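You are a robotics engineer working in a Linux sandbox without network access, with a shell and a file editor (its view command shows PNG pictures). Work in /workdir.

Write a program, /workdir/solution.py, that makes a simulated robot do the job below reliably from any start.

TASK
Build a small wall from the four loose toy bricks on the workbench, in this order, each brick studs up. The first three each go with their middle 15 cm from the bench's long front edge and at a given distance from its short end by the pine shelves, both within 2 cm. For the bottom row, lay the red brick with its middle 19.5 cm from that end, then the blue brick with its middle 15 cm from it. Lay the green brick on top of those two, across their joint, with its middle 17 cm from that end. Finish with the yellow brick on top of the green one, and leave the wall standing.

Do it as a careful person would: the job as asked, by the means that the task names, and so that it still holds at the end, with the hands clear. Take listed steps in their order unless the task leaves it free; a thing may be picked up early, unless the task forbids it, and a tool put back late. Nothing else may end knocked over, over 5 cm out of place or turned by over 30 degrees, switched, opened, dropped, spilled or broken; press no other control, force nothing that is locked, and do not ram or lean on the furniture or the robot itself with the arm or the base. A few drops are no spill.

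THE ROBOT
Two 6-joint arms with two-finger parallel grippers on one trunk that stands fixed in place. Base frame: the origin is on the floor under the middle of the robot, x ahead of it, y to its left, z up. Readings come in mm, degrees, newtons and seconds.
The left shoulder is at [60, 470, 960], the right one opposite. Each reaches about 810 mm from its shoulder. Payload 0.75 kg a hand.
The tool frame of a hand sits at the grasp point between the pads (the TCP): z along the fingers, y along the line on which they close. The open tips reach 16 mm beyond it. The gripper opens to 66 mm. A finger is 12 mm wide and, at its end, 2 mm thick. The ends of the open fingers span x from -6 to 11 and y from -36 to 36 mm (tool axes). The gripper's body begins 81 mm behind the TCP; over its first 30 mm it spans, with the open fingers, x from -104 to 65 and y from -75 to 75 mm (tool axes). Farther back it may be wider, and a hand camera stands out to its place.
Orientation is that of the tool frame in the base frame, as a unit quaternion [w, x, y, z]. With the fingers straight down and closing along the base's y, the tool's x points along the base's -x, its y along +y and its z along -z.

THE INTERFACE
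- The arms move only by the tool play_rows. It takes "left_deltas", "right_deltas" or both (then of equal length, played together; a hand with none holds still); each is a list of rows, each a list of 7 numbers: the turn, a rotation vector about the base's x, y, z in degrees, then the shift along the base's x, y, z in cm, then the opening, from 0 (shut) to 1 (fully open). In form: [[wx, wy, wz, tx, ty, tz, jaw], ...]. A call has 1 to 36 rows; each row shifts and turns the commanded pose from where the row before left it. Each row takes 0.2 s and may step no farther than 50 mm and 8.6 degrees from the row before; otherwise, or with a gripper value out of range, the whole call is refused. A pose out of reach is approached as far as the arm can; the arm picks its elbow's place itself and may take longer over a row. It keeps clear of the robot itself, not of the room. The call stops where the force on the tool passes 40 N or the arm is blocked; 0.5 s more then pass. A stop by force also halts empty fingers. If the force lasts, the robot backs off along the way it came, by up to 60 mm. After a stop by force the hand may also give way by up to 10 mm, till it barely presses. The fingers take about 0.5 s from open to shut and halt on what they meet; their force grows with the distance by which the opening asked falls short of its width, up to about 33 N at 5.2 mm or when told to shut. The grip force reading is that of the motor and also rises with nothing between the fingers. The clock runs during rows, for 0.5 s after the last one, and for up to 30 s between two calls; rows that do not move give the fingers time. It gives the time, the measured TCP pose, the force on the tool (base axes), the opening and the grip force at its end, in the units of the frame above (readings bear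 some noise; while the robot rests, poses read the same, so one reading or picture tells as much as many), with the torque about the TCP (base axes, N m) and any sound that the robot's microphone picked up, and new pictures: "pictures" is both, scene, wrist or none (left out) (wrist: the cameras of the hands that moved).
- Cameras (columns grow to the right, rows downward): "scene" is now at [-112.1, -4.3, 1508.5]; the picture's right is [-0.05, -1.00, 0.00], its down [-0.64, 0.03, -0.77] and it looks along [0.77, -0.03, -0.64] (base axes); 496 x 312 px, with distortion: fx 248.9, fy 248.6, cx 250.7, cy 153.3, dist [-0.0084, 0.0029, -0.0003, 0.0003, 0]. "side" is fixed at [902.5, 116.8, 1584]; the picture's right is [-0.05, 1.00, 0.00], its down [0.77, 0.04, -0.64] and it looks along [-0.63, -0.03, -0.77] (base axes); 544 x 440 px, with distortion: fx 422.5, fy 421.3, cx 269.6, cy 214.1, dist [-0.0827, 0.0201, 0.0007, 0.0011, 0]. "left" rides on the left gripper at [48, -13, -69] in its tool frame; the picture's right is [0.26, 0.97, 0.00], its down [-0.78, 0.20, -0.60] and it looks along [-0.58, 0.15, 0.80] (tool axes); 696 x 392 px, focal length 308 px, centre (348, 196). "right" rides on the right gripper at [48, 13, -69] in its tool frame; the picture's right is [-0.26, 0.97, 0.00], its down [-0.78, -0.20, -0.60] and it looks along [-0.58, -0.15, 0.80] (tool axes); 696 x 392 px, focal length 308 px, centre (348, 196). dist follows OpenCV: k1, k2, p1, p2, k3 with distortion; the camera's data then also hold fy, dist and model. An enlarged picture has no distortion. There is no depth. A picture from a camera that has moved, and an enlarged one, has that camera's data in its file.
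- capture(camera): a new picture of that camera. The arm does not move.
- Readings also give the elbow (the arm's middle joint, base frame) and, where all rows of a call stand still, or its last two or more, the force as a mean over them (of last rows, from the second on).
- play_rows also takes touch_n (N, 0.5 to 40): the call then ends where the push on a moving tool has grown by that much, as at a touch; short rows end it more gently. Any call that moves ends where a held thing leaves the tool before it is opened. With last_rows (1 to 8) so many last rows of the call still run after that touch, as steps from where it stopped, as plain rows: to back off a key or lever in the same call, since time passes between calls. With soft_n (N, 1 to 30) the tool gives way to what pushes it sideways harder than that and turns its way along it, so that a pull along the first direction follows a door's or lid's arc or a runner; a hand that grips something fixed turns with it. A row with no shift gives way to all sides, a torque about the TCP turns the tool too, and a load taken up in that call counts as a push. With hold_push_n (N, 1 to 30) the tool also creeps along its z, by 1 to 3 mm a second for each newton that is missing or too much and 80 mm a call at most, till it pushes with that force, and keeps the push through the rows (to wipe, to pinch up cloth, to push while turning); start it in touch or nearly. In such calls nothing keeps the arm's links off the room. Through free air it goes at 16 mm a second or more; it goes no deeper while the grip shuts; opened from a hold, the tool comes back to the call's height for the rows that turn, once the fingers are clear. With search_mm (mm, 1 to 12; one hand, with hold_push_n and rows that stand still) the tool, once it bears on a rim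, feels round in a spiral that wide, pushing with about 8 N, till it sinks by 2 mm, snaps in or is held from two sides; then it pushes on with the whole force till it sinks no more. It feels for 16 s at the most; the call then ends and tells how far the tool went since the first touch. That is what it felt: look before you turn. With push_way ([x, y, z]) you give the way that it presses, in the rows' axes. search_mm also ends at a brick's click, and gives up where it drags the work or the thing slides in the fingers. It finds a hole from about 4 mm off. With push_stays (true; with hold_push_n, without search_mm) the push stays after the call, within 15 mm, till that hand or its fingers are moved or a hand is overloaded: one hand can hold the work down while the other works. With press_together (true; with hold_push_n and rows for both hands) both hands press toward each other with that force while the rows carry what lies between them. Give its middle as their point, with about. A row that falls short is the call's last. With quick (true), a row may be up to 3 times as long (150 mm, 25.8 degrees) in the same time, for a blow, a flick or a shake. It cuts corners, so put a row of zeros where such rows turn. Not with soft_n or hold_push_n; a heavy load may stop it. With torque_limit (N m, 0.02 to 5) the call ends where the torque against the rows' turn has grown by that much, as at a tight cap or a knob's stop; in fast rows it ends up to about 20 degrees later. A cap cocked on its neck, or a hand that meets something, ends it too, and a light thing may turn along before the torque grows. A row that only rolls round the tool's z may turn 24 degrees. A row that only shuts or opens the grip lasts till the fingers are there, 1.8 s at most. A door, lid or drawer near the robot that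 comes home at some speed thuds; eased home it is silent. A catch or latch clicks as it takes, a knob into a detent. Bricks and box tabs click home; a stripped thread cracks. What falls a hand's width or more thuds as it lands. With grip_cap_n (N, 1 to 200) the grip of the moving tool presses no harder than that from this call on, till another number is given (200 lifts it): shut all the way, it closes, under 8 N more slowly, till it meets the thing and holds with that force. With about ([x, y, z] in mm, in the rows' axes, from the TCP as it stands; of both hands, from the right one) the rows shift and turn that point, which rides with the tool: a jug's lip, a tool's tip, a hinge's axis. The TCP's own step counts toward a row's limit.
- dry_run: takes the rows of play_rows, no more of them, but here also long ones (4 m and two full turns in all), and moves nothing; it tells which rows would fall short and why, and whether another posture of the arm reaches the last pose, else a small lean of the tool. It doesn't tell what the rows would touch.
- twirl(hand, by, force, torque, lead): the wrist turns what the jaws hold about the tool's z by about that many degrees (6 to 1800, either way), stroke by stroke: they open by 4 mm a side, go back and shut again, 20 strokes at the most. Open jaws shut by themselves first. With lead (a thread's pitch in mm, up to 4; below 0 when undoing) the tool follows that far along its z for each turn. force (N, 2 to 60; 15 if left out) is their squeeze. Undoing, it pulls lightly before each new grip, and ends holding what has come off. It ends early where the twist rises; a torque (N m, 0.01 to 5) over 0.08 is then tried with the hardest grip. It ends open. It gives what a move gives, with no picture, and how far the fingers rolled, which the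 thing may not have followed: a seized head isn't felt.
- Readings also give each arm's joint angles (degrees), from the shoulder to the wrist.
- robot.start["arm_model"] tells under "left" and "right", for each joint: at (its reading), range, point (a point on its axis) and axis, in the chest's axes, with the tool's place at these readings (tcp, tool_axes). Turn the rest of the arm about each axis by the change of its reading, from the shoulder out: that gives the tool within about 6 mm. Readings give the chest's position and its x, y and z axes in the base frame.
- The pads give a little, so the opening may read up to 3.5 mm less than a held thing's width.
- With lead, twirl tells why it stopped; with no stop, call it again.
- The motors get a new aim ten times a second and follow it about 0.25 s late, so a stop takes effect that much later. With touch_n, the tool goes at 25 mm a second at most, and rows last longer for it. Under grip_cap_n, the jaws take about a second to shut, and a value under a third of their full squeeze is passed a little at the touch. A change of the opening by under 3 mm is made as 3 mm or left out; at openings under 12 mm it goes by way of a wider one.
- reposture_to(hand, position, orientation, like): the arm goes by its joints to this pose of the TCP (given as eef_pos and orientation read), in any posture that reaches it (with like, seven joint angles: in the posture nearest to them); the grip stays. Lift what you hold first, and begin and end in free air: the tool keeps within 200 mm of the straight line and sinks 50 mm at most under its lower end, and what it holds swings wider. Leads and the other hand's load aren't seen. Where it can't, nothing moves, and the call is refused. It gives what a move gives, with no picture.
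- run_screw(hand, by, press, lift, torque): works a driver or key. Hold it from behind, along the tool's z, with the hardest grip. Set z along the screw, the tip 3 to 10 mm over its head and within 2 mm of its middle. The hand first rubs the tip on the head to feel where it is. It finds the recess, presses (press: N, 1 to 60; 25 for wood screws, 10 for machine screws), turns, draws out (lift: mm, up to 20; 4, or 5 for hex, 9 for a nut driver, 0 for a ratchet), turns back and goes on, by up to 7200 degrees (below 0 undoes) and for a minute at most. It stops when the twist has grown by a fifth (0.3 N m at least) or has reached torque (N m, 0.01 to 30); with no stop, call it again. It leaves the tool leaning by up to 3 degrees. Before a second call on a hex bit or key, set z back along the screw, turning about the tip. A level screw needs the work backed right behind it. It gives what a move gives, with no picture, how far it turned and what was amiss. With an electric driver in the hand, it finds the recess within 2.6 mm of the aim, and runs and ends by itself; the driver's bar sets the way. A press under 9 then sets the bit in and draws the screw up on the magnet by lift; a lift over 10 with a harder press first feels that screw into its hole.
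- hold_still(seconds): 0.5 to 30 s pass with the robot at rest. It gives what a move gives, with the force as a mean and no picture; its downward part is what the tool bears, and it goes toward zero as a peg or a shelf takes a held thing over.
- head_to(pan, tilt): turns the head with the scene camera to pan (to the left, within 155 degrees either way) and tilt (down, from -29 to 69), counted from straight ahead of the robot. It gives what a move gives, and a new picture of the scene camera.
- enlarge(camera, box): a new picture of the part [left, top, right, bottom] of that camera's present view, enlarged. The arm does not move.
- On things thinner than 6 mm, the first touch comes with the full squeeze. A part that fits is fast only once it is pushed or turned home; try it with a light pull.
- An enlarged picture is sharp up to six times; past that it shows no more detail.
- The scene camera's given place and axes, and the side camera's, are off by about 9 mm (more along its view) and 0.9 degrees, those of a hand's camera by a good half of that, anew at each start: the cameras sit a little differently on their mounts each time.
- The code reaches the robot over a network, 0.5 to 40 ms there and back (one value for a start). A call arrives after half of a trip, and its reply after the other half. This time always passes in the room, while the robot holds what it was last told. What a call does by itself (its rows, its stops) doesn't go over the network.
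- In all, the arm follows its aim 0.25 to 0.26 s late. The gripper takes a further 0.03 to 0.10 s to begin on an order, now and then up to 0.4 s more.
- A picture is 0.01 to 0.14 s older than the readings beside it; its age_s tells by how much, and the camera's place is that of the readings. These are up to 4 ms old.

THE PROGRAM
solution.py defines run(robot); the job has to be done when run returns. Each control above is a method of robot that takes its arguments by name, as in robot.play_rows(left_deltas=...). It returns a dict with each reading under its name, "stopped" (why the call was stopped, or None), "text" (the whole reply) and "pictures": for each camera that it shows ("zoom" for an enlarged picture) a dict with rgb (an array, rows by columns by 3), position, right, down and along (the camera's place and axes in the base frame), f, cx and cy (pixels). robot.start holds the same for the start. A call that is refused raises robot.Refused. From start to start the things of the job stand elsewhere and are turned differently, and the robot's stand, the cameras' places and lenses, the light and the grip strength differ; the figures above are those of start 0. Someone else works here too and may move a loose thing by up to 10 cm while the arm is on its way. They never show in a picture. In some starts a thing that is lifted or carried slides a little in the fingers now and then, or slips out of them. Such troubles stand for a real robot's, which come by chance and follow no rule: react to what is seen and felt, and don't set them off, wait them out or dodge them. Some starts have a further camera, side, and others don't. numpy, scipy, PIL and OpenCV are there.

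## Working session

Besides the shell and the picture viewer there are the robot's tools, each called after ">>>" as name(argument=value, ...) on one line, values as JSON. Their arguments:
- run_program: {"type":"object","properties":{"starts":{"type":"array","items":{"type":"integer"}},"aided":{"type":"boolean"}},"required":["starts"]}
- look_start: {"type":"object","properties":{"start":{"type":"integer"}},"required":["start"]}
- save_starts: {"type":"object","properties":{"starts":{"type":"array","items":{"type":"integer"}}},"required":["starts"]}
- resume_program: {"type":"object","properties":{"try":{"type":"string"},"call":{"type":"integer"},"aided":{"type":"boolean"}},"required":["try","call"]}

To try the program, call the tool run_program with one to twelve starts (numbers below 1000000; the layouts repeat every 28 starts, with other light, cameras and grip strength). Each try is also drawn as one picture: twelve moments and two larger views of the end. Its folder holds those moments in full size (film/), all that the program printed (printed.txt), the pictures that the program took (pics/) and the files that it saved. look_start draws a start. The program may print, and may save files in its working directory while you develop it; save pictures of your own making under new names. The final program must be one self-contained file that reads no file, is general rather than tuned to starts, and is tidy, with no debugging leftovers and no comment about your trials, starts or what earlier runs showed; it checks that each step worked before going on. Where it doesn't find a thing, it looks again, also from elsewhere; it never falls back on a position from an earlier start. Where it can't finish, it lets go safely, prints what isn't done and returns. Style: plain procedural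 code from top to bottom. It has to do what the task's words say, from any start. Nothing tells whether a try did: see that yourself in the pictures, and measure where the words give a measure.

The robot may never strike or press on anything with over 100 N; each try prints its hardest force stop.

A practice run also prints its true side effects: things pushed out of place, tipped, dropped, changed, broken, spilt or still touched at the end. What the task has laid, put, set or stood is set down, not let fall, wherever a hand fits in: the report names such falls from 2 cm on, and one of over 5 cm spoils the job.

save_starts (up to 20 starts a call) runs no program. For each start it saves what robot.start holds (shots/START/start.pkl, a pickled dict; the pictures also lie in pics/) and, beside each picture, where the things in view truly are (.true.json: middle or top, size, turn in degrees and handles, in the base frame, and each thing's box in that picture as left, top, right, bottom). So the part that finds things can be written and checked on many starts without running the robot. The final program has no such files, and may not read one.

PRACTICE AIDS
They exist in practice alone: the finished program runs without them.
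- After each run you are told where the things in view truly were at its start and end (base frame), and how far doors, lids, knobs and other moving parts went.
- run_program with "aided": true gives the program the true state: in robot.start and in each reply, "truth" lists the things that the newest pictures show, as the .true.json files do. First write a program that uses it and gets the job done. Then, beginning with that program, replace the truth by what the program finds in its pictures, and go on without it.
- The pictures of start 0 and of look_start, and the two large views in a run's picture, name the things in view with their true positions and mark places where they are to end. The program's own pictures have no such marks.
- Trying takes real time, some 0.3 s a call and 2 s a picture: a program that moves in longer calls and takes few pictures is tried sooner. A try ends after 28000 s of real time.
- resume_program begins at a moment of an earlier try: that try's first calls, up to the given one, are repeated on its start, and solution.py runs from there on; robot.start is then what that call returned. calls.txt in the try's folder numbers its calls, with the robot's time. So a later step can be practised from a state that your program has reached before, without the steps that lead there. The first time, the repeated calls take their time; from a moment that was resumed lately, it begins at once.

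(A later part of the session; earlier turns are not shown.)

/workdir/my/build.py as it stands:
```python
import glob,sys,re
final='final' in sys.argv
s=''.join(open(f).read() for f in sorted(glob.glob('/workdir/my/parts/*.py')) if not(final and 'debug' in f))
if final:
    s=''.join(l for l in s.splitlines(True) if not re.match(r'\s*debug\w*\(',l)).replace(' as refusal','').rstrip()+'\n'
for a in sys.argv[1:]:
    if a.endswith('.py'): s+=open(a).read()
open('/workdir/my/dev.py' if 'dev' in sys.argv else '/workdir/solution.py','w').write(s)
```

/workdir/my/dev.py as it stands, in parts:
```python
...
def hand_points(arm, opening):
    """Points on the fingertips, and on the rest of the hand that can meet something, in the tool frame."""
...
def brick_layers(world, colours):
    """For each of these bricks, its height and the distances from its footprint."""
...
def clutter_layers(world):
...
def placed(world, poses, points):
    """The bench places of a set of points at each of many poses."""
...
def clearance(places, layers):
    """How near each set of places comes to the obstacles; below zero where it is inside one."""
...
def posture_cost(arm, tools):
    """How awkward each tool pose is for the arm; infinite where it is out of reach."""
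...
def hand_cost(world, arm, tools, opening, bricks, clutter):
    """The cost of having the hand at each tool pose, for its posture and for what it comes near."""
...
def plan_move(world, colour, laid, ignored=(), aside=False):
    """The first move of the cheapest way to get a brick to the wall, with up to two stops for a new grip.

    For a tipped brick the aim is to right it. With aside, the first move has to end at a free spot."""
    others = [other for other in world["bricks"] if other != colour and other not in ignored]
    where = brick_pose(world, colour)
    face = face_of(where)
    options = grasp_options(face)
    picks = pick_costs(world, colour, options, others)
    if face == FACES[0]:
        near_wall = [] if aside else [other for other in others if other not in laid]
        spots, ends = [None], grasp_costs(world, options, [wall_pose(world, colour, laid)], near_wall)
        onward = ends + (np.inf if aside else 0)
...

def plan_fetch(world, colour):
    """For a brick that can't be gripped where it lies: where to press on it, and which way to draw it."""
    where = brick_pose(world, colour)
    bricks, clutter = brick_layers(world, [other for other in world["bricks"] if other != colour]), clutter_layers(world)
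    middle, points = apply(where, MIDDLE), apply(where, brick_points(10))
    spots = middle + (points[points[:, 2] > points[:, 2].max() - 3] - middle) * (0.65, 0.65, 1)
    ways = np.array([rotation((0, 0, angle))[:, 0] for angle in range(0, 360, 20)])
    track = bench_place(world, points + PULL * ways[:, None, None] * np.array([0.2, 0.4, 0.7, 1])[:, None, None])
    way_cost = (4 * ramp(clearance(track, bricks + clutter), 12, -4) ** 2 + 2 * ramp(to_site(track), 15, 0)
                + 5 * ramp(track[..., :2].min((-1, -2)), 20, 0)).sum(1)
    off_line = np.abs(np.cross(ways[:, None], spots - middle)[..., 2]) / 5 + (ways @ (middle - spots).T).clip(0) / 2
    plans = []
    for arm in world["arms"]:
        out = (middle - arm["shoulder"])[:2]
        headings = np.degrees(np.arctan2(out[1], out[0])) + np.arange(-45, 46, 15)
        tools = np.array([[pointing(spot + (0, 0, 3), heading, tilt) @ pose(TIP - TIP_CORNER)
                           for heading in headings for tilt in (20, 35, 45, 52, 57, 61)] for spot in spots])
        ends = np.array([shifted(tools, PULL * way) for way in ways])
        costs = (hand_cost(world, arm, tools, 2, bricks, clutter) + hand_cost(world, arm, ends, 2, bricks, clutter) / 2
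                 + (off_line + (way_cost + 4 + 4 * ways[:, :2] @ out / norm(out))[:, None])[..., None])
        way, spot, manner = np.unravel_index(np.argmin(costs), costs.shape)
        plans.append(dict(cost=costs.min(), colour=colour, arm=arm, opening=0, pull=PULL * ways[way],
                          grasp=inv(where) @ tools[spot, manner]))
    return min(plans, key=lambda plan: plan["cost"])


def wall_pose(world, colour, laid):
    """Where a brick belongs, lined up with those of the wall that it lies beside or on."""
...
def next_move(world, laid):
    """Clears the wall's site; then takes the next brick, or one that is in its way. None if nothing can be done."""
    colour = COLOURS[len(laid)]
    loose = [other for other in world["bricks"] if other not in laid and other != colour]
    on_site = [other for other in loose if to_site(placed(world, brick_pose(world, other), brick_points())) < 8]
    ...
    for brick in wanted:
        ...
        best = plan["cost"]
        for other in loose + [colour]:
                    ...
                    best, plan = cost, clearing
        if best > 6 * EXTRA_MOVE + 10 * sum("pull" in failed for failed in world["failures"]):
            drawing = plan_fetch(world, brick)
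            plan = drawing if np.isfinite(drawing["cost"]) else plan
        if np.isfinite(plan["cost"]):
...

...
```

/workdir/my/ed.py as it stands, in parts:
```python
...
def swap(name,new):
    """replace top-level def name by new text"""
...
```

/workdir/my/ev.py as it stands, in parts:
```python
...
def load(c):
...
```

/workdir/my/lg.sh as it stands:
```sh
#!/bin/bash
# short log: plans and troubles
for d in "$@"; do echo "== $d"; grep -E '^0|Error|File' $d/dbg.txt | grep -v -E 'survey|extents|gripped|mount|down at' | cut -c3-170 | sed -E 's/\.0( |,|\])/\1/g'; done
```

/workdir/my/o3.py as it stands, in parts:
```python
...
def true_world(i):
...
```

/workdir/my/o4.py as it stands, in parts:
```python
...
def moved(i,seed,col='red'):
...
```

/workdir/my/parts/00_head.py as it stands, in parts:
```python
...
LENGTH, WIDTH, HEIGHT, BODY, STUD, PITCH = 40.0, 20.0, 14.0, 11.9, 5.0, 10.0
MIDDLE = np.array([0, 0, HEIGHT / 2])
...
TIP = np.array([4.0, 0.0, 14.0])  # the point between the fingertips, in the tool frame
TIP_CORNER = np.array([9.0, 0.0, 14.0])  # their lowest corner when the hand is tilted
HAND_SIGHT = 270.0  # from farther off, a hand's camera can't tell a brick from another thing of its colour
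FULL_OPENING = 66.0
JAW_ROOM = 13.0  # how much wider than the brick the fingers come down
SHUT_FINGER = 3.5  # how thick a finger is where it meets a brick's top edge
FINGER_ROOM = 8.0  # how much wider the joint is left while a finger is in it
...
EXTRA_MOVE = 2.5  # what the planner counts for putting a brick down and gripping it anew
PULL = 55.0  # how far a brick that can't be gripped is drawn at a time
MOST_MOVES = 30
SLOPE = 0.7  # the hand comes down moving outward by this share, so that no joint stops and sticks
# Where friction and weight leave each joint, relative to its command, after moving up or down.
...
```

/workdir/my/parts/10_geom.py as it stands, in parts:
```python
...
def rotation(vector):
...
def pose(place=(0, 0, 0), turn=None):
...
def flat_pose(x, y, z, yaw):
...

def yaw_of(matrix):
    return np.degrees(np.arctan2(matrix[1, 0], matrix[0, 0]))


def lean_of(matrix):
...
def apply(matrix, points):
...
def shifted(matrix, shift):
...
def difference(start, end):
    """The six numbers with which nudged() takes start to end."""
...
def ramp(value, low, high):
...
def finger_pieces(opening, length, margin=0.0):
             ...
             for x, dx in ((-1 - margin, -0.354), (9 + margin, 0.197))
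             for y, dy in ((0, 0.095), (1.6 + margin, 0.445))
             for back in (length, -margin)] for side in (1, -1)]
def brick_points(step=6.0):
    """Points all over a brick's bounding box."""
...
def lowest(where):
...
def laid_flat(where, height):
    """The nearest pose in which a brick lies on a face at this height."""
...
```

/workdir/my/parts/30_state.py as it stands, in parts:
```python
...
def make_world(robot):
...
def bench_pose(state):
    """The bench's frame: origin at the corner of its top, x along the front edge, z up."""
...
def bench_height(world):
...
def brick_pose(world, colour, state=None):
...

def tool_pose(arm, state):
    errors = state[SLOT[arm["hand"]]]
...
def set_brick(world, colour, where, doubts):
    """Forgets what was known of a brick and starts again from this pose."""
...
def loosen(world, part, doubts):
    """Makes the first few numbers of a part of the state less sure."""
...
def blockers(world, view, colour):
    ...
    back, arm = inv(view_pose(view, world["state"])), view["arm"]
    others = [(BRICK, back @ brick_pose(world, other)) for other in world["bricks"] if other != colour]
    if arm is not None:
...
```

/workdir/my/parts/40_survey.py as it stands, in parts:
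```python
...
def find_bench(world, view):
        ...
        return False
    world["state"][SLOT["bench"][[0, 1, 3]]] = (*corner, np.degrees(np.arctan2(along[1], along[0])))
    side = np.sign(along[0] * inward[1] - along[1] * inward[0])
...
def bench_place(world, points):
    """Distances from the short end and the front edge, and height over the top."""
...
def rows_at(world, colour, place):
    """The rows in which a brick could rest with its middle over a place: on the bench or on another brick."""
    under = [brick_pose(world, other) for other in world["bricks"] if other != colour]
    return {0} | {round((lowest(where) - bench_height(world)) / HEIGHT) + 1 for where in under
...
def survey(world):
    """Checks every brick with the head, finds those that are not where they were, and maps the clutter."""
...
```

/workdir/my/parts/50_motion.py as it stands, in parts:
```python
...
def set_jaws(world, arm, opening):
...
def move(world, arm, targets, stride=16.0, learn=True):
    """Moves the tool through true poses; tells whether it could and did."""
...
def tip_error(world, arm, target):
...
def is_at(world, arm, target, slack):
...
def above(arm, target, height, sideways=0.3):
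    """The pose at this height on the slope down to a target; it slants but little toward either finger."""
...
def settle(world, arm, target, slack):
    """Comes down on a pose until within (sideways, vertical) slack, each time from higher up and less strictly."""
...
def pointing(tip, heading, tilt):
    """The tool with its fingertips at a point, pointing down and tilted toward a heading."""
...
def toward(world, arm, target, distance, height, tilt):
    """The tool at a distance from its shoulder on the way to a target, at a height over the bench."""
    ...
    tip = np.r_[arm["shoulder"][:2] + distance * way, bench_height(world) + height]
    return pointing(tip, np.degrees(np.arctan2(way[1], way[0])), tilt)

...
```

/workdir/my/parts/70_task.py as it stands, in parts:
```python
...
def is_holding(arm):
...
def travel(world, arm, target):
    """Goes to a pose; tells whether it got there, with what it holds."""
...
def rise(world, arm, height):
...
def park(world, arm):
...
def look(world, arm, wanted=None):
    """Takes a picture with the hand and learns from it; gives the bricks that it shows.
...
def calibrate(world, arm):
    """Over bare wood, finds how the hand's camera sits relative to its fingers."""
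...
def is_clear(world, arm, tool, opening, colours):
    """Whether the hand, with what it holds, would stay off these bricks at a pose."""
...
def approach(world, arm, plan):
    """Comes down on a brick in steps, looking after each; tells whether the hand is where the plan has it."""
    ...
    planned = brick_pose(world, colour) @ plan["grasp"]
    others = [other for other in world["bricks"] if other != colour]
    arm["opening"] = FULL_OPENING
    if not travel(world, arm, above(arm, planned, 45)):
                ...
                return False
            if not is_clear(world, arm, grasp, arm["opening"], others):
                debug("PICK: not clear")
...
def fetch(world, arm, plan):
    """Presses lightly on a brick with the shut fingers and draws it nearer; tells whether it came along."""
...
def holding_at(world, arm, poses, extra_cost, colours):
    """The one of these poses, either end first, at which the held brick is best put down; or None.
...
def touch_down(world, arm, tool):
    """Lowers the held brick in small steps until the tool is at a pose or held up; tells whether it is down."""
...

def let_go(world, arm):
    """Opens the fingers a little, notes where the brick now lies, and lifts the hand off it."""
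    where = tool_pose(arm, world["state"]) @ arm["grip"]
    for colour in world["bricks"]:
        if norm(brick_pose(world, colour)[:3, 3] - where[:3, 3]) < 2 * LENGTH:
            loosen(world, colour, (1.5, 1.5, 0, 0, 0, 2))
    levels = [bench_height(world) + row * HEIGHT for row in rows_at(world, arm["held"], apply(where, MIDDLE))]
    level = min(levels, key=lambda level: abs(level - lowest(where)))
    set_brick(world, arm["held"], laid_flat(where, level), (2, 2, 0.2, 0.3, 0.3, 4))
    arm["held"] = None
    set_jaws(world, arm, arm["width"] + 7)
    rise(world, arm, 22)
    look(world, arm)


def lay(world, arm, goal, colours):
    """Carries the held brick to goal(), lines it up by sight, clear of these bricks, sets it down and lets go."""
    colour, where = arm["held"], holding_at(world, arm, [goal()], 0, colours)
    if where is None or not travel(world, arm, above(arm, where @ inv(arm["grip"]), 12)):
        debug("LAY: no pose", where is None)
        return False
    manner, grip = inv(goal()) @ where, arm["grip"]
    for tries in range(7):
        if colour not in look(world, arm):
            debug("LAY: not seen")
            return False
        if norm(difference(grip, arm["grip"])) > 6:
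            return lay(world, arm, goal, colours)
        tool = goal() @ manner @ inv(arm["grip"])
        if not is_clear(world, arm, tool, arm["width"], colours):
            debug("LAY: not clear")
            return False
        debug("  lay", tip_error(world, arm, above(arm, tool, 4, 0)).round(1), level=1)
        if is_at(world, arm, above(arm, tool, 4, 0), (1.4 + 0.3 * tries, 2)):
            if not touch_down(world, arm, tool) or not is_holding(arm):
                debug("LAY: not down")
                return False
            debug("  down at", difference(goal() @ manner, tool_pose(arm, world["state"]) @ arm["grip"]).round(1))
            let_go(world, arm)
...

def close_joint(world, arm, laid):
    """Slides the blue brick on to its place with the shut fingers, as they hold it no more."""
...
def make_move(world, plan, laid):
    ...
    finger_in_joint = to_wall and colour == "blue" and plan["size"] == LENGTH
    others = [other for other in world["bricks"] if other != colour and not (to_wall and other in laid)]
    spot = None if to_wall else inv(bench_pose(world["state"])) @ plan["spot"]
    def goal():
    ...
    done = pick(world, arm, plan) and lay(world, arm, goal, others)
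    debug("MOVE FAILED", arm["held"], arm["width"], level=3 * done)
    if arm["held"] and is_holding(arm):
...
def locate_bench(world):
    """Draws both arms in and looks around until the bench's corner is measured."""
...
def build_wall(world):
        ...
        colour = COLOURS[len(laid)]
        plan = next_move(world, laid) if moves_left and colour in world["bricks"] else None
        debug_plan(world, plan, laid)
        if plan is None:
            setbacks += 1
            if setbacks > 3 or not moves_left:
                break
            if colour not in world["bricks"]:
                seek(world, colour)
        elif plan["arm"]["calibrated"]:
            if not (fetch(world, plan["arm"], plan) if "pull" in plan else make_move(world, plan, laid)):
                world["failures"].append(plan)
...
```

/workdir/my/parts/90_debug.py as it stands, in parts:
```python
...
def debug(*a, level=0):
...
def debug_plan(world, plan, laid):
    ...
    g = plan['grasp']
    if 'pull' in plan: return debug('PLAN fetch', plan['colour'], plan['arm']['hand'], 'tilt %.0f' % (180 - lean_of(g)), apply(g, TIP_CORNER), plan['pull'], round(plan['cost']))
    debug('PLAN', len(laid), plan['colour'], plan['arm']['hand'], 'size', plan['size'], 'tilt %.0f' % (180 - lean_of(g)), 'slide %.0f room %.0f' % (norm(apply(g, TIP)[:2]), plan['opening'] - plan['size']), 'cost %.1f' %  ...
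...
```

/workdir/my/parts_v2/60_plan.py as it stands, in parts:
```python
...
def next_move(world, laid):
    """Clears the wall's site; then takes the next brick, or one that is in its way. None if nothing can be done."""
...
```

```bash
cd /workdir && python3 - <<'E'
import sys; sys.path.insert(0,'my'); from ed import *
sub('''def yaw_of(matrix):
    return np.degrees(np.arctan2(matrix[1, 0], matrix[0, 0]))
''','''def bearing(vector):
    return np.degrees(np.arctan2(vector[1], vector[0]))


def yaw_of(matrix):
    return bearing(matrix[:, 0])
''')
sub("return pointing(tip, np.degrees(np.arctan2(way[1], way[0])), tilt)","return pointing(tip, bearing(way), tilt)")
sub("(*corner, np.degrees(np.arctan2(along[1], along[0])))","(*corner, bearing(along))")
sub("TIP_CORNER = np.array([9.0, 0.0, 14.0])  # their lowest corner when the hand is tilted\n","FINGER_TAPER = 0.445  # the slope of a finger's outer face\n")
sub("(1.6 + margin, 0.445)","(1.6 + margin, FINGER_TAPER)")
sub("SHUT_FINGER = 3.5 ","SHUT_FINGER = 5.0 ")
sub("PULL = 55.0  # how far a brick that can't be gripped is drawn at a time","SWEEP = 32.0  # how far a finger sweeps to bring a brick nearer that can't be gripped")
swap('plan_fetch','''def plan_sweep(world, colour):
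    """For a brick that can't be gripped where it lies: how to hook one finger behind it and sweep it nearer."""
    where = brick_pose(world, colour)
    middle, clutter = apply(where, MIDDLE), clutter_layers(world)
    itself, others = brick_layers(world, [colour]), brick_layers(world, other_bricks(world, colour))
    grid = np.array(list(itertools.product(range(-28, 29, 2), range(-28, 29, 2), [10]))) + (*middle[:2], bench_height(world))
    plans = [dict(cost=np.inf)]
    for arm, side, swing, tilt in itertools.product(world["arms"], (1, -1), (0, 10, 20, 35, 50), (25, 40, 50, 55, 58)):
        heading = bearing(middle - arm["shoulder"]) + side * swing
        way = rotation((0, 0, heading + side * 115))[:, 0]
        spots = grid[clearance(bench_place(world, grid + 12 * way)[:, None], itself) < -2]
        hook = pointing((0, 0, 0), heading, tilt) @ pose((0, side * FULL_OPENING / 2, 0))
        tools = np.array([shifted(hook, spot) for spot in spots])
        swept = placed(world, shifted(where, SWEEP * way), brick_points())
        costs = (hand_cost(world, arm, tools, FULL_OPENING, itself + others, clutter) - swing / 6
                 + hand_cost(world, arm, shifted(tools, SWEEP * way), FULL_OPENING, others, clutter) / 2
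                 + 8 * ramp(min(clearance(swept, others + clutter), swept[:, :2].min()), 10, -10))
        plans.append(dict(cost=costs.min(), colour=colour, arm=arm, opening=FULL_OPENING, push=SWEEP * way,
                          grasp=inv(where) @ tools[np.argmin(costs)]))
    return min(plans, key=lambda plan: plan["cost"])


def plan_closing(world, arm, laid):
    """How to slide the blue brick on to its place with the outer face of the shut fingers set square to it."""
    where = brick_pose(world, "blue")
    along = bench_pose(world["state"])[:3, 0]
    turn = tool_pose(arm, world["state"])[:3, :3]
    face = turn @ (0, np.sign(turn[:, 1] @ along), FINGER_TAPER)
    start = where[:3, 3] - (LENGTH / 2 + SHUT_FINGER + 5) * along + (0, 0, HEIGHT - 1)
    tool = pose(start, rotation((0, 0, bearing(along) - bearing(face))) @ turn) @ pose((0, 0, 8) - TIP)
    to_go = (wall_pose(world, "blue", laid) - where)[:3, 3] @ along
    return dict(colour="blue", arm=arm, opening=0, push=(to_go + 5) * along, grasp=inv(where) @ tool)''')
sub('''def tool_pose(arm, state):''','''def other_bricks(world, colour):
    return [other for other in world["bricks"] if other != colour]


def tool_pose(arm, state):''')
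sub("""back @ brick_pose(world, other)) for other in world["bricks"] if other != colour]""","""back @ brick_pose(world, other)) for other in other_bricks(world, colour)]""")
sub("""under = [brick_pose(world, other) for other in world["bricks"] if other != colour]""","""under = [brick_pose(world, other) for other in other_bricks(world, colour)]""")
sub("""[other for other in world["bricks"] if other != colour and other not in ignored]""","""[other for other in other_bricks(world, colour) if other not in ignored]""")
sub("""[other for other in world["bricks"] if other not in laid and other != colour]""","""[other for other in other_bricks(world, colour) if other not in laid]""")
sub("""    others = [other for other in world["bricks"] if other != colour]
    arm["opening"] = FULL""","""    arm["opening"] = FULL""")
sub("""is_clear(world, arm, grasp, arm["opening"], others)""","""is_clear(world, arm, grasp, arm["opening"], other_bricks(world, colour))""")
sub("""[other for other in world["bricks"] if other != colour and not (to_wall and other in laid)]""","""[other for other in other_bricks(world, colour) if not (to_wall and other in laid)]""")
sub("""        if best > 6 * EXTRA_MOVE + 10 * sum("pull" in failed for failed in world["failures"]):
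            drawing = plan_fetch(world, brick)
            plan = drawing if np.isfinite(drawing["cost"]) else plan""","""        if best > 6 * EXTRA_MOVE + 10 * sum("push" in failed for failed in world["failures"]):
            sweep = plan_sweep(world, brick)
            plan = sweep if np.isfinite(sweep["cost"]) else plan""")
swap('close_joint','')
swap('fetch','''def push(world, arm, plan):
    """Lowers a finger beside a brick and slides it along the bench; tells whether it is seen to have moved."""
    colour = plan["colour"]
    if not approach(world, arm, plan):
        return False
    before = brick_pose(world, colour)
    start = before @ plan["grasp"]
    move(world, arm, [shifted(start, plan["push"])], 2, learn=False)
    debug("  pushed", tip_error(world, arm, shifted(start, plan["push"])), arm["force"])
    set_brick(world, colour, shifted(before, 0.6 * plan["push"]), norm(plan["push"]) * np.array([0.4, 0.4, 0, 0, 0, 0.6]))
    move(world, arm, [shifted(start, 0.7 * plan["push"] + (0, 0, 2))], 2, learn=False)
    rise(world, arm, 20)
    return colour in look(world, arm, colour) and norm(difference(before, brick_pose(world, colour))) > 4''')
sub("        close_joint(world, arm, laid)","        push(world, arm, plan_closing(world, arm, laid))")
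sub("""(fetch(world, plan["arm"], plan) if "pull" in plan""","""(push(world, plan["arm"], plan) if "push" in plan""")
sub("""    if 'pull' in plan: return debug('PLAN fetch', plan['colour'], plan['arm']['hand'], 'tilt %.0f' % (180 - lean_of(g)), apply(g, TIP_CORNER), plan['pull'], round(plan['cost']))""","""    if 'push' in plan: return debug('PLAN sweep', plan['colour'], plan['arm']['hand'], 'tilt %.0f' % (180 - lean_of(g)), apply(g, TIP), plan['push'], round(plan['cost']))""")
sub("""    debug("MOVE FAILED", arm["held"], arm["width"], level=3 * done)""","""    debug("MOVE", "done" if done else "FAILED", arm["held"], arm["width"], level=3 * done)""")
E
python3 my/build.py dev; python3 my/build.py; cat > my/o5.py <<'E'
exec(open('my/o4.py').read().split("if __name__==")[0])
ws=[moved(*a) for a in pickle.load(open('my/badmoves.pkl','rb'))]
w=true_world(20); set_brick(w,'red',flat_pose(712,23,860,-80),[1]*6); ws.append(w)
for w in ws:
    t=time.time(); p=plan_sweep(w,'red'); print(round(min(norm((brick_pose(w,'red')[:3,3]-a['shoulder'])[:2]) for a in w['arms'])),round(time.time()-t,1),end=' ')
    debug_plan(w,p if np.isfinite(p['cost']) else None,[])
E
python3 my/o5.py
```

```text
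783 0.4 PLAN none
782 0.4 PLAN sweep red left tilt 55 [ -2.1 -16.1  10. ] [-28.1 -15.3  -0. ] 13
769 0.5 PLAN sweep red left tilt 55 [-2.8 -9.9 10. ] [-27.3 -16.7  -0. ] 6
787 0.4 PLAN none
768 0.5 PLAN sweep red left tilt 55 [ -4.8 -14.9  10. ] [-31.7  -4.6  -0. ] 7
788 0.4 PLAN none
821 0.3 PLAN none
791 0.3 PLAN none
```

```bash
cd /workdir && python3 - <<'E'
import sys; sys.path.insert(0,'my'); from ed import *
sub("range(-28, 29, 2), [10])))","range(-28, 29, 2), [12])))")
sub("(25, 40, 50, 55, 58)","(25, 40, 50, 56, 60)")
sub("grid + 12 * way)[:, None], itself) < -2]","grid + 12 * way)[:, None], itself) < -1.5]")
E
python3 my/build.py dev; cat >> my/o5.py <<'E'
arm=w['arms'][0]; print(arm['links'])
for tilt in (50,55,58,60,63,66):
    T=np.array([toward(w,arm,np.array([700,0,0.]),d,12,tilt) for d in range(740,820)]); ok=np.isfinite(posture_cost(arm,T)); print(tilt,740+np.where(ok)[0].max(),placed(w,T[0],hand_points(arm,66)[1])[:,2].min().round(1),end=' | ')
E
python3 my/o5.py
```

```text
783 0.4 PLAN sweep red left tilt 56 [  4.  -13.1  12. ] [-30.2 -10.6  -0. ] 14
782 0.4 PLAN sweep red left tilt 56 [ -3.6 -24.2  12. ] [-28.1 -15.3  -0. ] 9
769 0.5 PLAN sweep red left tilt 56 [ -4.2 -14.2  12. ] [-29.8 -11.7  -0. ] 6
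787 0.4 PLAN sweep red left tilt 56 [ -2.9 -20.6  12. ] [-27.1 -16.9  -0. ] 12
768 0.5 PLAN sweep red left tilt 56 [ -6.  -10.6  12. ] [-31.7  -4.6  -0. ] 6
788 0.4 PLAN none
821 0.3 PLAN none
791 0.4 PLAN sweep red left tilt 56 [ -2.5 -23.   12. ] [-30.  -11.2  -0. ] 14
[305.9 299.9 199.7]
50 760 20.0 | 55 772 11.5 | 58 779 5.6 | 60 783 1.7 | 63 789 -4.2 | 66 794 -10.0 | 
```

```bash
cd /workdir && sed -i 's/(25, 40, 50, 56, 60)/(25, 40, 50, 55, 58)/' my/parts/60_plan.py && python3 - <<'E'
import sys; sys.path.insert(0,'my'); from ed import *
sub("MOST_MOVES = 30\n","MOST_MOVES, MOST_FAILURES = 32, 12\n")
sub("""        plan = next_move(world, laid) if moves_left and colour in world["bricks"] else None
        debug_plan(world, plan, laid)
        if plan is None:
            setbacks += 1
            if setbacks > 3 or not moves_left:
                break
""","""        if not moves_left or setbacks > 3 or len(world["failures"]) > MOST_FAILURES:
            break
        plan = next_move(world, laid) if colour in world["bricks"] else None
        debug_plan(world, plan, laid)
        if plan is None:
            setbacks += 1
""")
E
python3 my/build.py
```

```text
(no output)
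```

>>> resume_program(try="010_start20", call=27)

```text
start 20: the program ran to its end; ended at 266 s after 136 calls; force stops 8, the hardest at 40 N; side effects: none; picture: runs/019_start20/film.png
truly, at the start (base frame, mm): building block middle [617.0, 21.0, 867.0], turned -79.0 degrees; building block middle [532.0, -49.0, 867.0], turned 112.0 degrees; building block middle [506.0, 133.0, 867.0], turned 56.0 degrees; building block middle [432.0, 11.0, 867.0], turned -119.0 degrees; wood screw middle [583.0, -166.0, 898.0], slid to 0.0 (shut 0.0, open 15.0); batten with a screw middle [583.0, -166.0, 877.0], turned -135.0 degrees; orange-banded battery pack middle [624.0, -58.0, 885.0], turned -135.0 degrees; cordless driver trigger middle [675.0, -135.0, 885.0], slid to -0.0 (shut 0.0, open 8.0)
truly, at the end (base frame, mm): building block middle [722.0, 18.0, 867.0], turned -82.0 degrees; bare front strip of the workbench top [1131.0, 679.0, 860.0], turned -135.0 degrees; building block middle [532.0, -49.0, 867.0], turned 112.0 degrees; building block middle [506.0, 133.0, 867.0], turned 56.0 degrees; building block middle [432.0, 11.0, 867.0], turned -119.0 degrees; wood screw middle [583.0, -166.0, 898.0], slid to 0.0 (shut 0.0, open 15.0); batten with a screw middle [583.0, -166.0, 877.0], turned -135.0 degrees
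truly, parts that move: wood screw slides from 0 (shut) to 15 (open) mm: 0 at the start, 0 to 0 on the way, 0 at the end; cordless driver trigger slides from 0 (shut) to 8 (open) mm: -0 at the start, -0 to -0 on the way, -0 at the end; cordless driver chuck turns from 0 (shut) to 360 (open) degrees: 0 at the start, 0 to 0 on the way, 0 at the end; battery charger drain key slides from 0 (shut) to 3 (open) mm: -0 at the start, -0 to -0 on the way, -0 at the end; bench drawer marked drivers slides from 0 (shut) to 464 (open) mm: 0 at the start, 0 to 0 on the way, 0 at the end
Not done: the red brick could not be laid. Not in the wall: red, blue, green, yellow.
```

```bash
cd /workdir && my/lg.sh runs/019_start20 | head -40; grep -E 'survey' runs/019_start20/dbg.txt | sed -E 's/.*bench \[[^]]*\] //' | cut -c1-28 | uniq | tr '\n' ' '
```

```text
== runs/019_start20
  0 PLAN sweep red left tilt 58 [ 2.1 22.9 12. ] [-29.9 -11.5  -0. ] 13
 72 PLAN sweep red left tilt 58 [ 2.1 21.2 12. ] [-30.  -11.1  -0. ] 13
 92 STOPPED stopped in row 4 (left hand): the force on the tool passed its limit at 40 N (the readings are from after the stop); the commanded pose is now the measure
100 PLAN sweep red left tilt 55 [33.1 -7.7 12. ] [ 0. 32.  0.] 10
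121 STOPPED stopped in row 5 (left hand): the force on the tool passed its limit at 40 N (the readings are from after the stop); the commanded pose is now the measure
121   pushed [ 2.7 27.   5.   0.1 -1.   0.1] [-19.6  16.2  -1.3]
122.9 STOPPED stopped in row 4 (left hand): the force on the tool passed its limit at 40 N (the readings are from after the stop); the commanded pose is now the measure
125.1 STOPPED stopped in row 5 (left hand): the force on the tool passed its limit at 40 N (the readings are from after the stop); the commanded pose is now the measure
135.3 PLAN sweep red left tilt 58 [ 2.  21.2 12. ] [-30. -11.  -0.] 13
155.2 STOPPED stopped in row 5 (left hand): the force on the tool passed its limit at 40 N (the readings are from after the stop); the commanded pose is now the measure
163.2 PLAN sweep red left tilt 55 [ 2.2 23.2 12. ] [-30. -11.  -0.] 12
181.7 STOPPED stopped in row 4 (left hand): the force on the tool passed its limit at 40 N (the readings are from after the stop); the commanded pose is now the measure
181.7   pushed [-24.6  -9.5   1.7  -0.2  -0.6   0. ] [ 22.7 -13.7  -1.2]
183.7 STOPPED stopped in row 4 (left hand): the force on the tool passed its limit at 40 N (the readings are from after the stop); the commanded pose is now the measure
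185.7 STOPPED stopped in row 4 (left hand): the force on the tool passed its limit at 40 N (the readings are from after the stop); the commanded pose is now the measure
194.1 PLAN sweep red left tilt 58 [30.9 -8.6 12. ] [ 0.1 32.   0. ] 15
220.6   pushed [ 2.7  0.8  6.5 -0.2 -0.6 -0.1] [ 26.  -23.5  -8.6]
233.6 PLAN none
252.8 PLAN none
252.8 PLAN none
252.8 PLAN none
252.8 cpu 75
r [290.4 294.   -0. ] 55/0 b r [289.5 293.   -0. ] 55/0 b r [288.  291.8  -0. ] 55/0 b r [289.2 294.   -0. ] 54/0 b r [289.  294.2  -0. ] 54/0 b r [287.8 297.7  -0. ] 54/0 b r [291.3 301.6  -0. ] 53/0 b r [291.4 301.9  -0. ] 53/0 b r [291.5 301.9  -0. ] 53/0 b r [291.6 301.9  -0. ] 53/0 b 
```

```bash
cd /workdir && python3 - <<'E'
import sys; sys.path.insert(0,'my'); from ed import *
swap('plan_sweep','''def plan_sweep(world, colour):
    """For a brick that can't be gripped where it lies: how to hook one finger behind it and sweep it nearer."""
    where = brick_pose(world, colour)
    middle, points, clutter = apply(where, MIDDLE), apply(where, brick_points(2)), clutter_layers(world)
    itself, others = brick_layers(world, [colour]), brick_layers(world, other_bricks(world, colour))
    grid = np.r_[middle[:2], bench_height(world)] + list(itertools.product(range(-28, 29, 2), range(-28, 29, 2), [12]))
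    inward = (points[norm(points - grid[:, None], axis=2).argmin(1)] - grid) * (1, 1, 0)
    plans = [dict(cost=np.inf)]
    for arm, side, swing, tilt in itertools.product(world["arms"], (1, -1), (0, 10, 20, 35, 50), (25, 40, 50, 55, 58)):
        heading = bearing(middle - arm["shoulder"]) + side * swing
        way = rotation((0, 0, heading + side * 115))[:, 0]
        behind = (inward @ way > 0.6 * norm(inward, axis=1)) & (inward @ (middle - arm["shoulder"]) < 0)
        spots = grid[behind & (clearance(bench_place(world, grid + 12 * way)[:, None], itself) < -1.5)]
        if not len(spots):
            continue
        tools = np.array([pointing(spot, heading, tilt) for spot in spots]) @ pose((0, side * FULL_OPENING / 2, 0))
        swept = placed(world, shifted(where, SWEEP * way), brick_points())
        costs = (hand_cost(world, arm, tools, FULL_OPENING, itself + others, clutter) - swing / 6
                 + hand_cost(world, arm, shifted(tools, SWEEP * way), FULL_OPENING, others, clutter) / 2
                 + 8 * ramp(min(clearance(swept, others + clutter), swept[:, :2].min()), 10, -10))
        plans.append(dict(cost=costs.min(), colour=colour, arm=arm, opening=FULL_OPENING, push=SWEEP * way,
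                          grasp=inv(where) @ tools[np.argmin(costs)]))
    return min(plans, key=lambda plan: plan["cost"])''')
sub("""        if best > 6 * EXTRA_MOVE + 10 * sum("push" in failed for failed in world["failures"]):
            sweep = plan_sweep(world, brick)
            plan = sweep if np.isfinite(sweep["cost"]) else plan""","""        if np.isinf(best):
            plan = plan_sweep(world, brick)""")
E
python3 my/build.py dev; python3 my/o5.py | head -8
cat > my/x_sweep.py <<'E'
def real_run(robot):
    world = make_world(robot); locate_bench(world); survey(world); arm = world['arms'][0]; calibrate(world, arm); park(world, arm); world['arms'] = [arm]
    for k in range(3):
        survey(world); plan = plan_sweep(world, 'red'); debug_plan(world, plan, [])
        debug('dist', norm((brick_pose(world, 'red')[:3, 3] - arm['shoulder'])[:2]).round()); debug('ok', push(world, arm, plan)); park(world, arm)
    survey(world); debug('dist', norm((brick_pose(world, 'red')[:3, 3] - arm['shoulder'])[:2]).round())
E
python3 my/build.py my/x_sweep.py
```

```text
783 0.8 PLAN sweep red left tilt 58 [ 8.9 -9.  12. ] [-30.2 -10.6  -0. ] 21
782 0.7 PLAN sweep red left tilt 55 [ -3.6 -24.2  12. ] [-28.1 -15.3  -0. ] 9
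769 0.7 PLAN sweep red left tilt 55 [-2.8 -9.9 12. ] [-27.3 -16.7  -0. ] 5
787 0.8 PLAN sweep red left tilt 58 [ -2.1 -18.7  12. ] [-27.1 -16.9  -0. ] 13
768 0.8 PLAN sweep red left tilt 55 [ -6.  -10.6  12. ] [-31.7  -4.6  -0. ] 6
788 0.6 PLAN none
821 0.7 PLAN none
791 0.7 PLAN none
```

>>> run_program(starts=[42], aided=true)

```text
start 42: the program ran to its end; ended at 111 s after 71 calls; force stops 0; side effects: none; picture: runs/020_start42/film.png
truly, at the start (base frame, mm): building block middle [686.0, 165.0, 867.0], turned -66.0 degrees; building block middle [402.0, 88.0, 867.0], turned -151.0 degrees; building block middle [640.0, 241.0, 867.0], turned -12.0 degrees; building block middle [449.0, 136.0, 867.0], turned -134.0 degrees; wood screw middle [619.0, -131.0, 898.0], slid to 0.0 (shut 0.0, open 15.0); batten with a screw middle [619.0, -131.0, 877.0], turned -135.0 degrees; orange-banded battery pack middle [659.0, -23.0, 885.0], turned -135.0 degrees
truly, at the end (base frame, mm): building block middle [657.0, 150.0, 867.0], turned -43.0 degrees; bare front strip of the workbench top [1167.0, 714.0, 860.0], turned -135.0 degrees; building block middle [402.0, 88.0, 867.0], turned -151.0 degrees; building block middle [640.0, 241.0, 867.0], turned -12.0 degrees; building block middle [449.0, 136.0, 867.0], turned -134.0 degrees; wood screw middle [619.0, -131.0, 898.0], slid to 0.0 (shut 0.0, open 15.0); batten with a screw middle [619.0, -131.0, 877.0], turned -135.0 degrees
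truly, parts that move: wood screw slides from 0 (shut) to 15 (open) mm: 0 at the start, 0 to 0 on the way, 0 at the end; cordless driver trigger slides from 0 (shut) to 8 (open) mm: -0 at the start, -0 to -0 on the way, -0 at the end; battery charger drain key slides from 0 (shut) to 3 (open) mm: -0 at the start, -0 to -0 on the way, -0 at the end; bench drawer marked drivers slides from 0 (shut) to 464 (open) mm: 0 at the start, 0 to 0 on the way, 0 at the end
```

```bash
cd /workdir && my/lg.sh runs/020_start42 | head -40; grep -E 'survey' runs/020_start42/dbg.txt | sed -E 's/.*bench \[[^]]*\] //' | cut -c1-28 | uniq | tr '\n' ' '
```

```text
== runs/020_start42
 24.4 PLAN sweep red left tilt 40 [10.6 14.  12. ] [-31.9  -1.8  -0. ] -4
 24.4 dist 695.0
 41.4   pushed [ 0.6 -1.6  3.5 -0.3 -0.4 -0.3] [27.9 -9.6 -3.6]
 45.7 REFOUND red [312.1 170.1  -0. ] 0
 45.7 ok True
 54.5 PLAN sweep red left tilt 40 [22.  13.4 12. ] [-32.   -1.3  -0. ] -4
 54.5 dist 689.0
 71.3   pushed [ 0.8  0.4  3.2 -0.2 -0.3 -0.4] [24.1 -8.7 -4.3]
 75.5 ok True
 81.9 PLAN sweep red left tilt 50 [-5. 12. 12.] [-32.  -1.  -0.] -2
 81.9 dist 687.0
 99.1   pushed [ 0.9  1.2  4.7 -0.2 -0.6 -0.1] [24.8 -8.6 -5.7]
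103.5 ok True
110.1 dist 677.0
110.1 cpu 21
r [323.6 174.1   0. ] 69/0 b r [323.6 173.8  -0. ] 68/0 b r [312.1 170.2  -0. ] -86/0  r [306.2 169.9  -0. ] -74/0  r [291.4 164.2  -0. ] -88/0  
```

```bash
cd /workdir && python3 - <<'E'
import sys; sys.path.insert(0,'my'); from ed import *
swap('lay','''def lay(world, arm, goal, colours):
    """Carries the held brick to goal(), lines it up by sight, clear of these bricks, sets it down and lets go."""
    colour, grip = arm["held"], None
    for tries in range(8):
        if grip is None or norm(difference(grip, arm["grip"])) > 6:
            where, grip = holding_at(world, arm, [goal()], 0, colours), arm["grip"]
            if where is None or not travel(world, arm, above(arm, where @ inv(grip), 12)):
                debug("LAY: no pose", where is None)
                return False
            manner = inv(goal()) @ where
        else:
            tool = goal() @ manner @ inv(arm["grip"])
            if not is_clear(world, arm, tool, arm["width"], colours):
                debug("LAY: not clear")
                return False
            debug("  lay", tip_error(world, arm, above(arm, tool, 4, 0)).round(1), level=1)
            if is_at(world, arm, above(arm, tool, 4, 0), (1.1 + 0.3 * tries, 2)):
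                return touch_down(world, arm, tool) and is_holding(arm) and let_go(world, arm)
            settle(world, arm, above(arm, tool, 4, 0), (1.0 + 0.3 * tries, 1.5))
        if colour not in look(world, arm):
            debug("LAY: not seen")
            return False
    return False''')
swap('let_go','''def let_go(world, arm):
    """Opens the fingers a little and lifts the hand off the brick; tells whether it is then seen lying."""
    colour, where = arm["held"], tool_pose(arm, world["state"]) @ arm["grip"]
    for other in world["bricks"]:
        if norm(brick_pose(world, other)[:3, 3] - where[:3, 3]) < 2 * LENGTH:
            loosen(world, other, (1.5, 1.5, 0, 0, 0, 2))
    levels = [bench_height(world) + row * HEIGHT for row in rows_at(world, colour, apply(where, MIDDLE))]
    level = min(levels, key=lambda level: abs(level - lowest(where)))
    set_brick(world, colour, laid_flat(where, level), (2, 2, 0.2, 0.3, 0.3, 4))
    debug("  down at", bench_place(world, where[:3, 3]), round(lean_of(where)))
    arm["held"] = None
    set_jaws(world, arm, arm["width"] + 7)
    rise(world, arm, 22)
    return colour in look(world, arm)''')
E
python3 my/build.py; cat > my/res.py <<'E'
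import sys,re,json,glob,numpy as np
sys.path.insert(0,'/workdir/my'); from lay import layout
print([f.split('/')[-1] for f in glob.glob(sys.argv[1]+'/*') if not re.search(r'/[vw]\d+\.',f)])
E
python3 my/res.py runs/018_start48; cat runs/018_start48/printed.txt | head -3
```

```text
['dbg.txt', 'film', 'calls.txt', 'solution.py', 'printed.txt', 'pics', 'film.png']
red: row 1, 19.7 cm from the end, 14.9 cm from the front
blue: row 1, 15.2 cm from the end, 15.3 cm from the front
green: row 2, 17.4 cm from the end, 15.3 cm from the front
```

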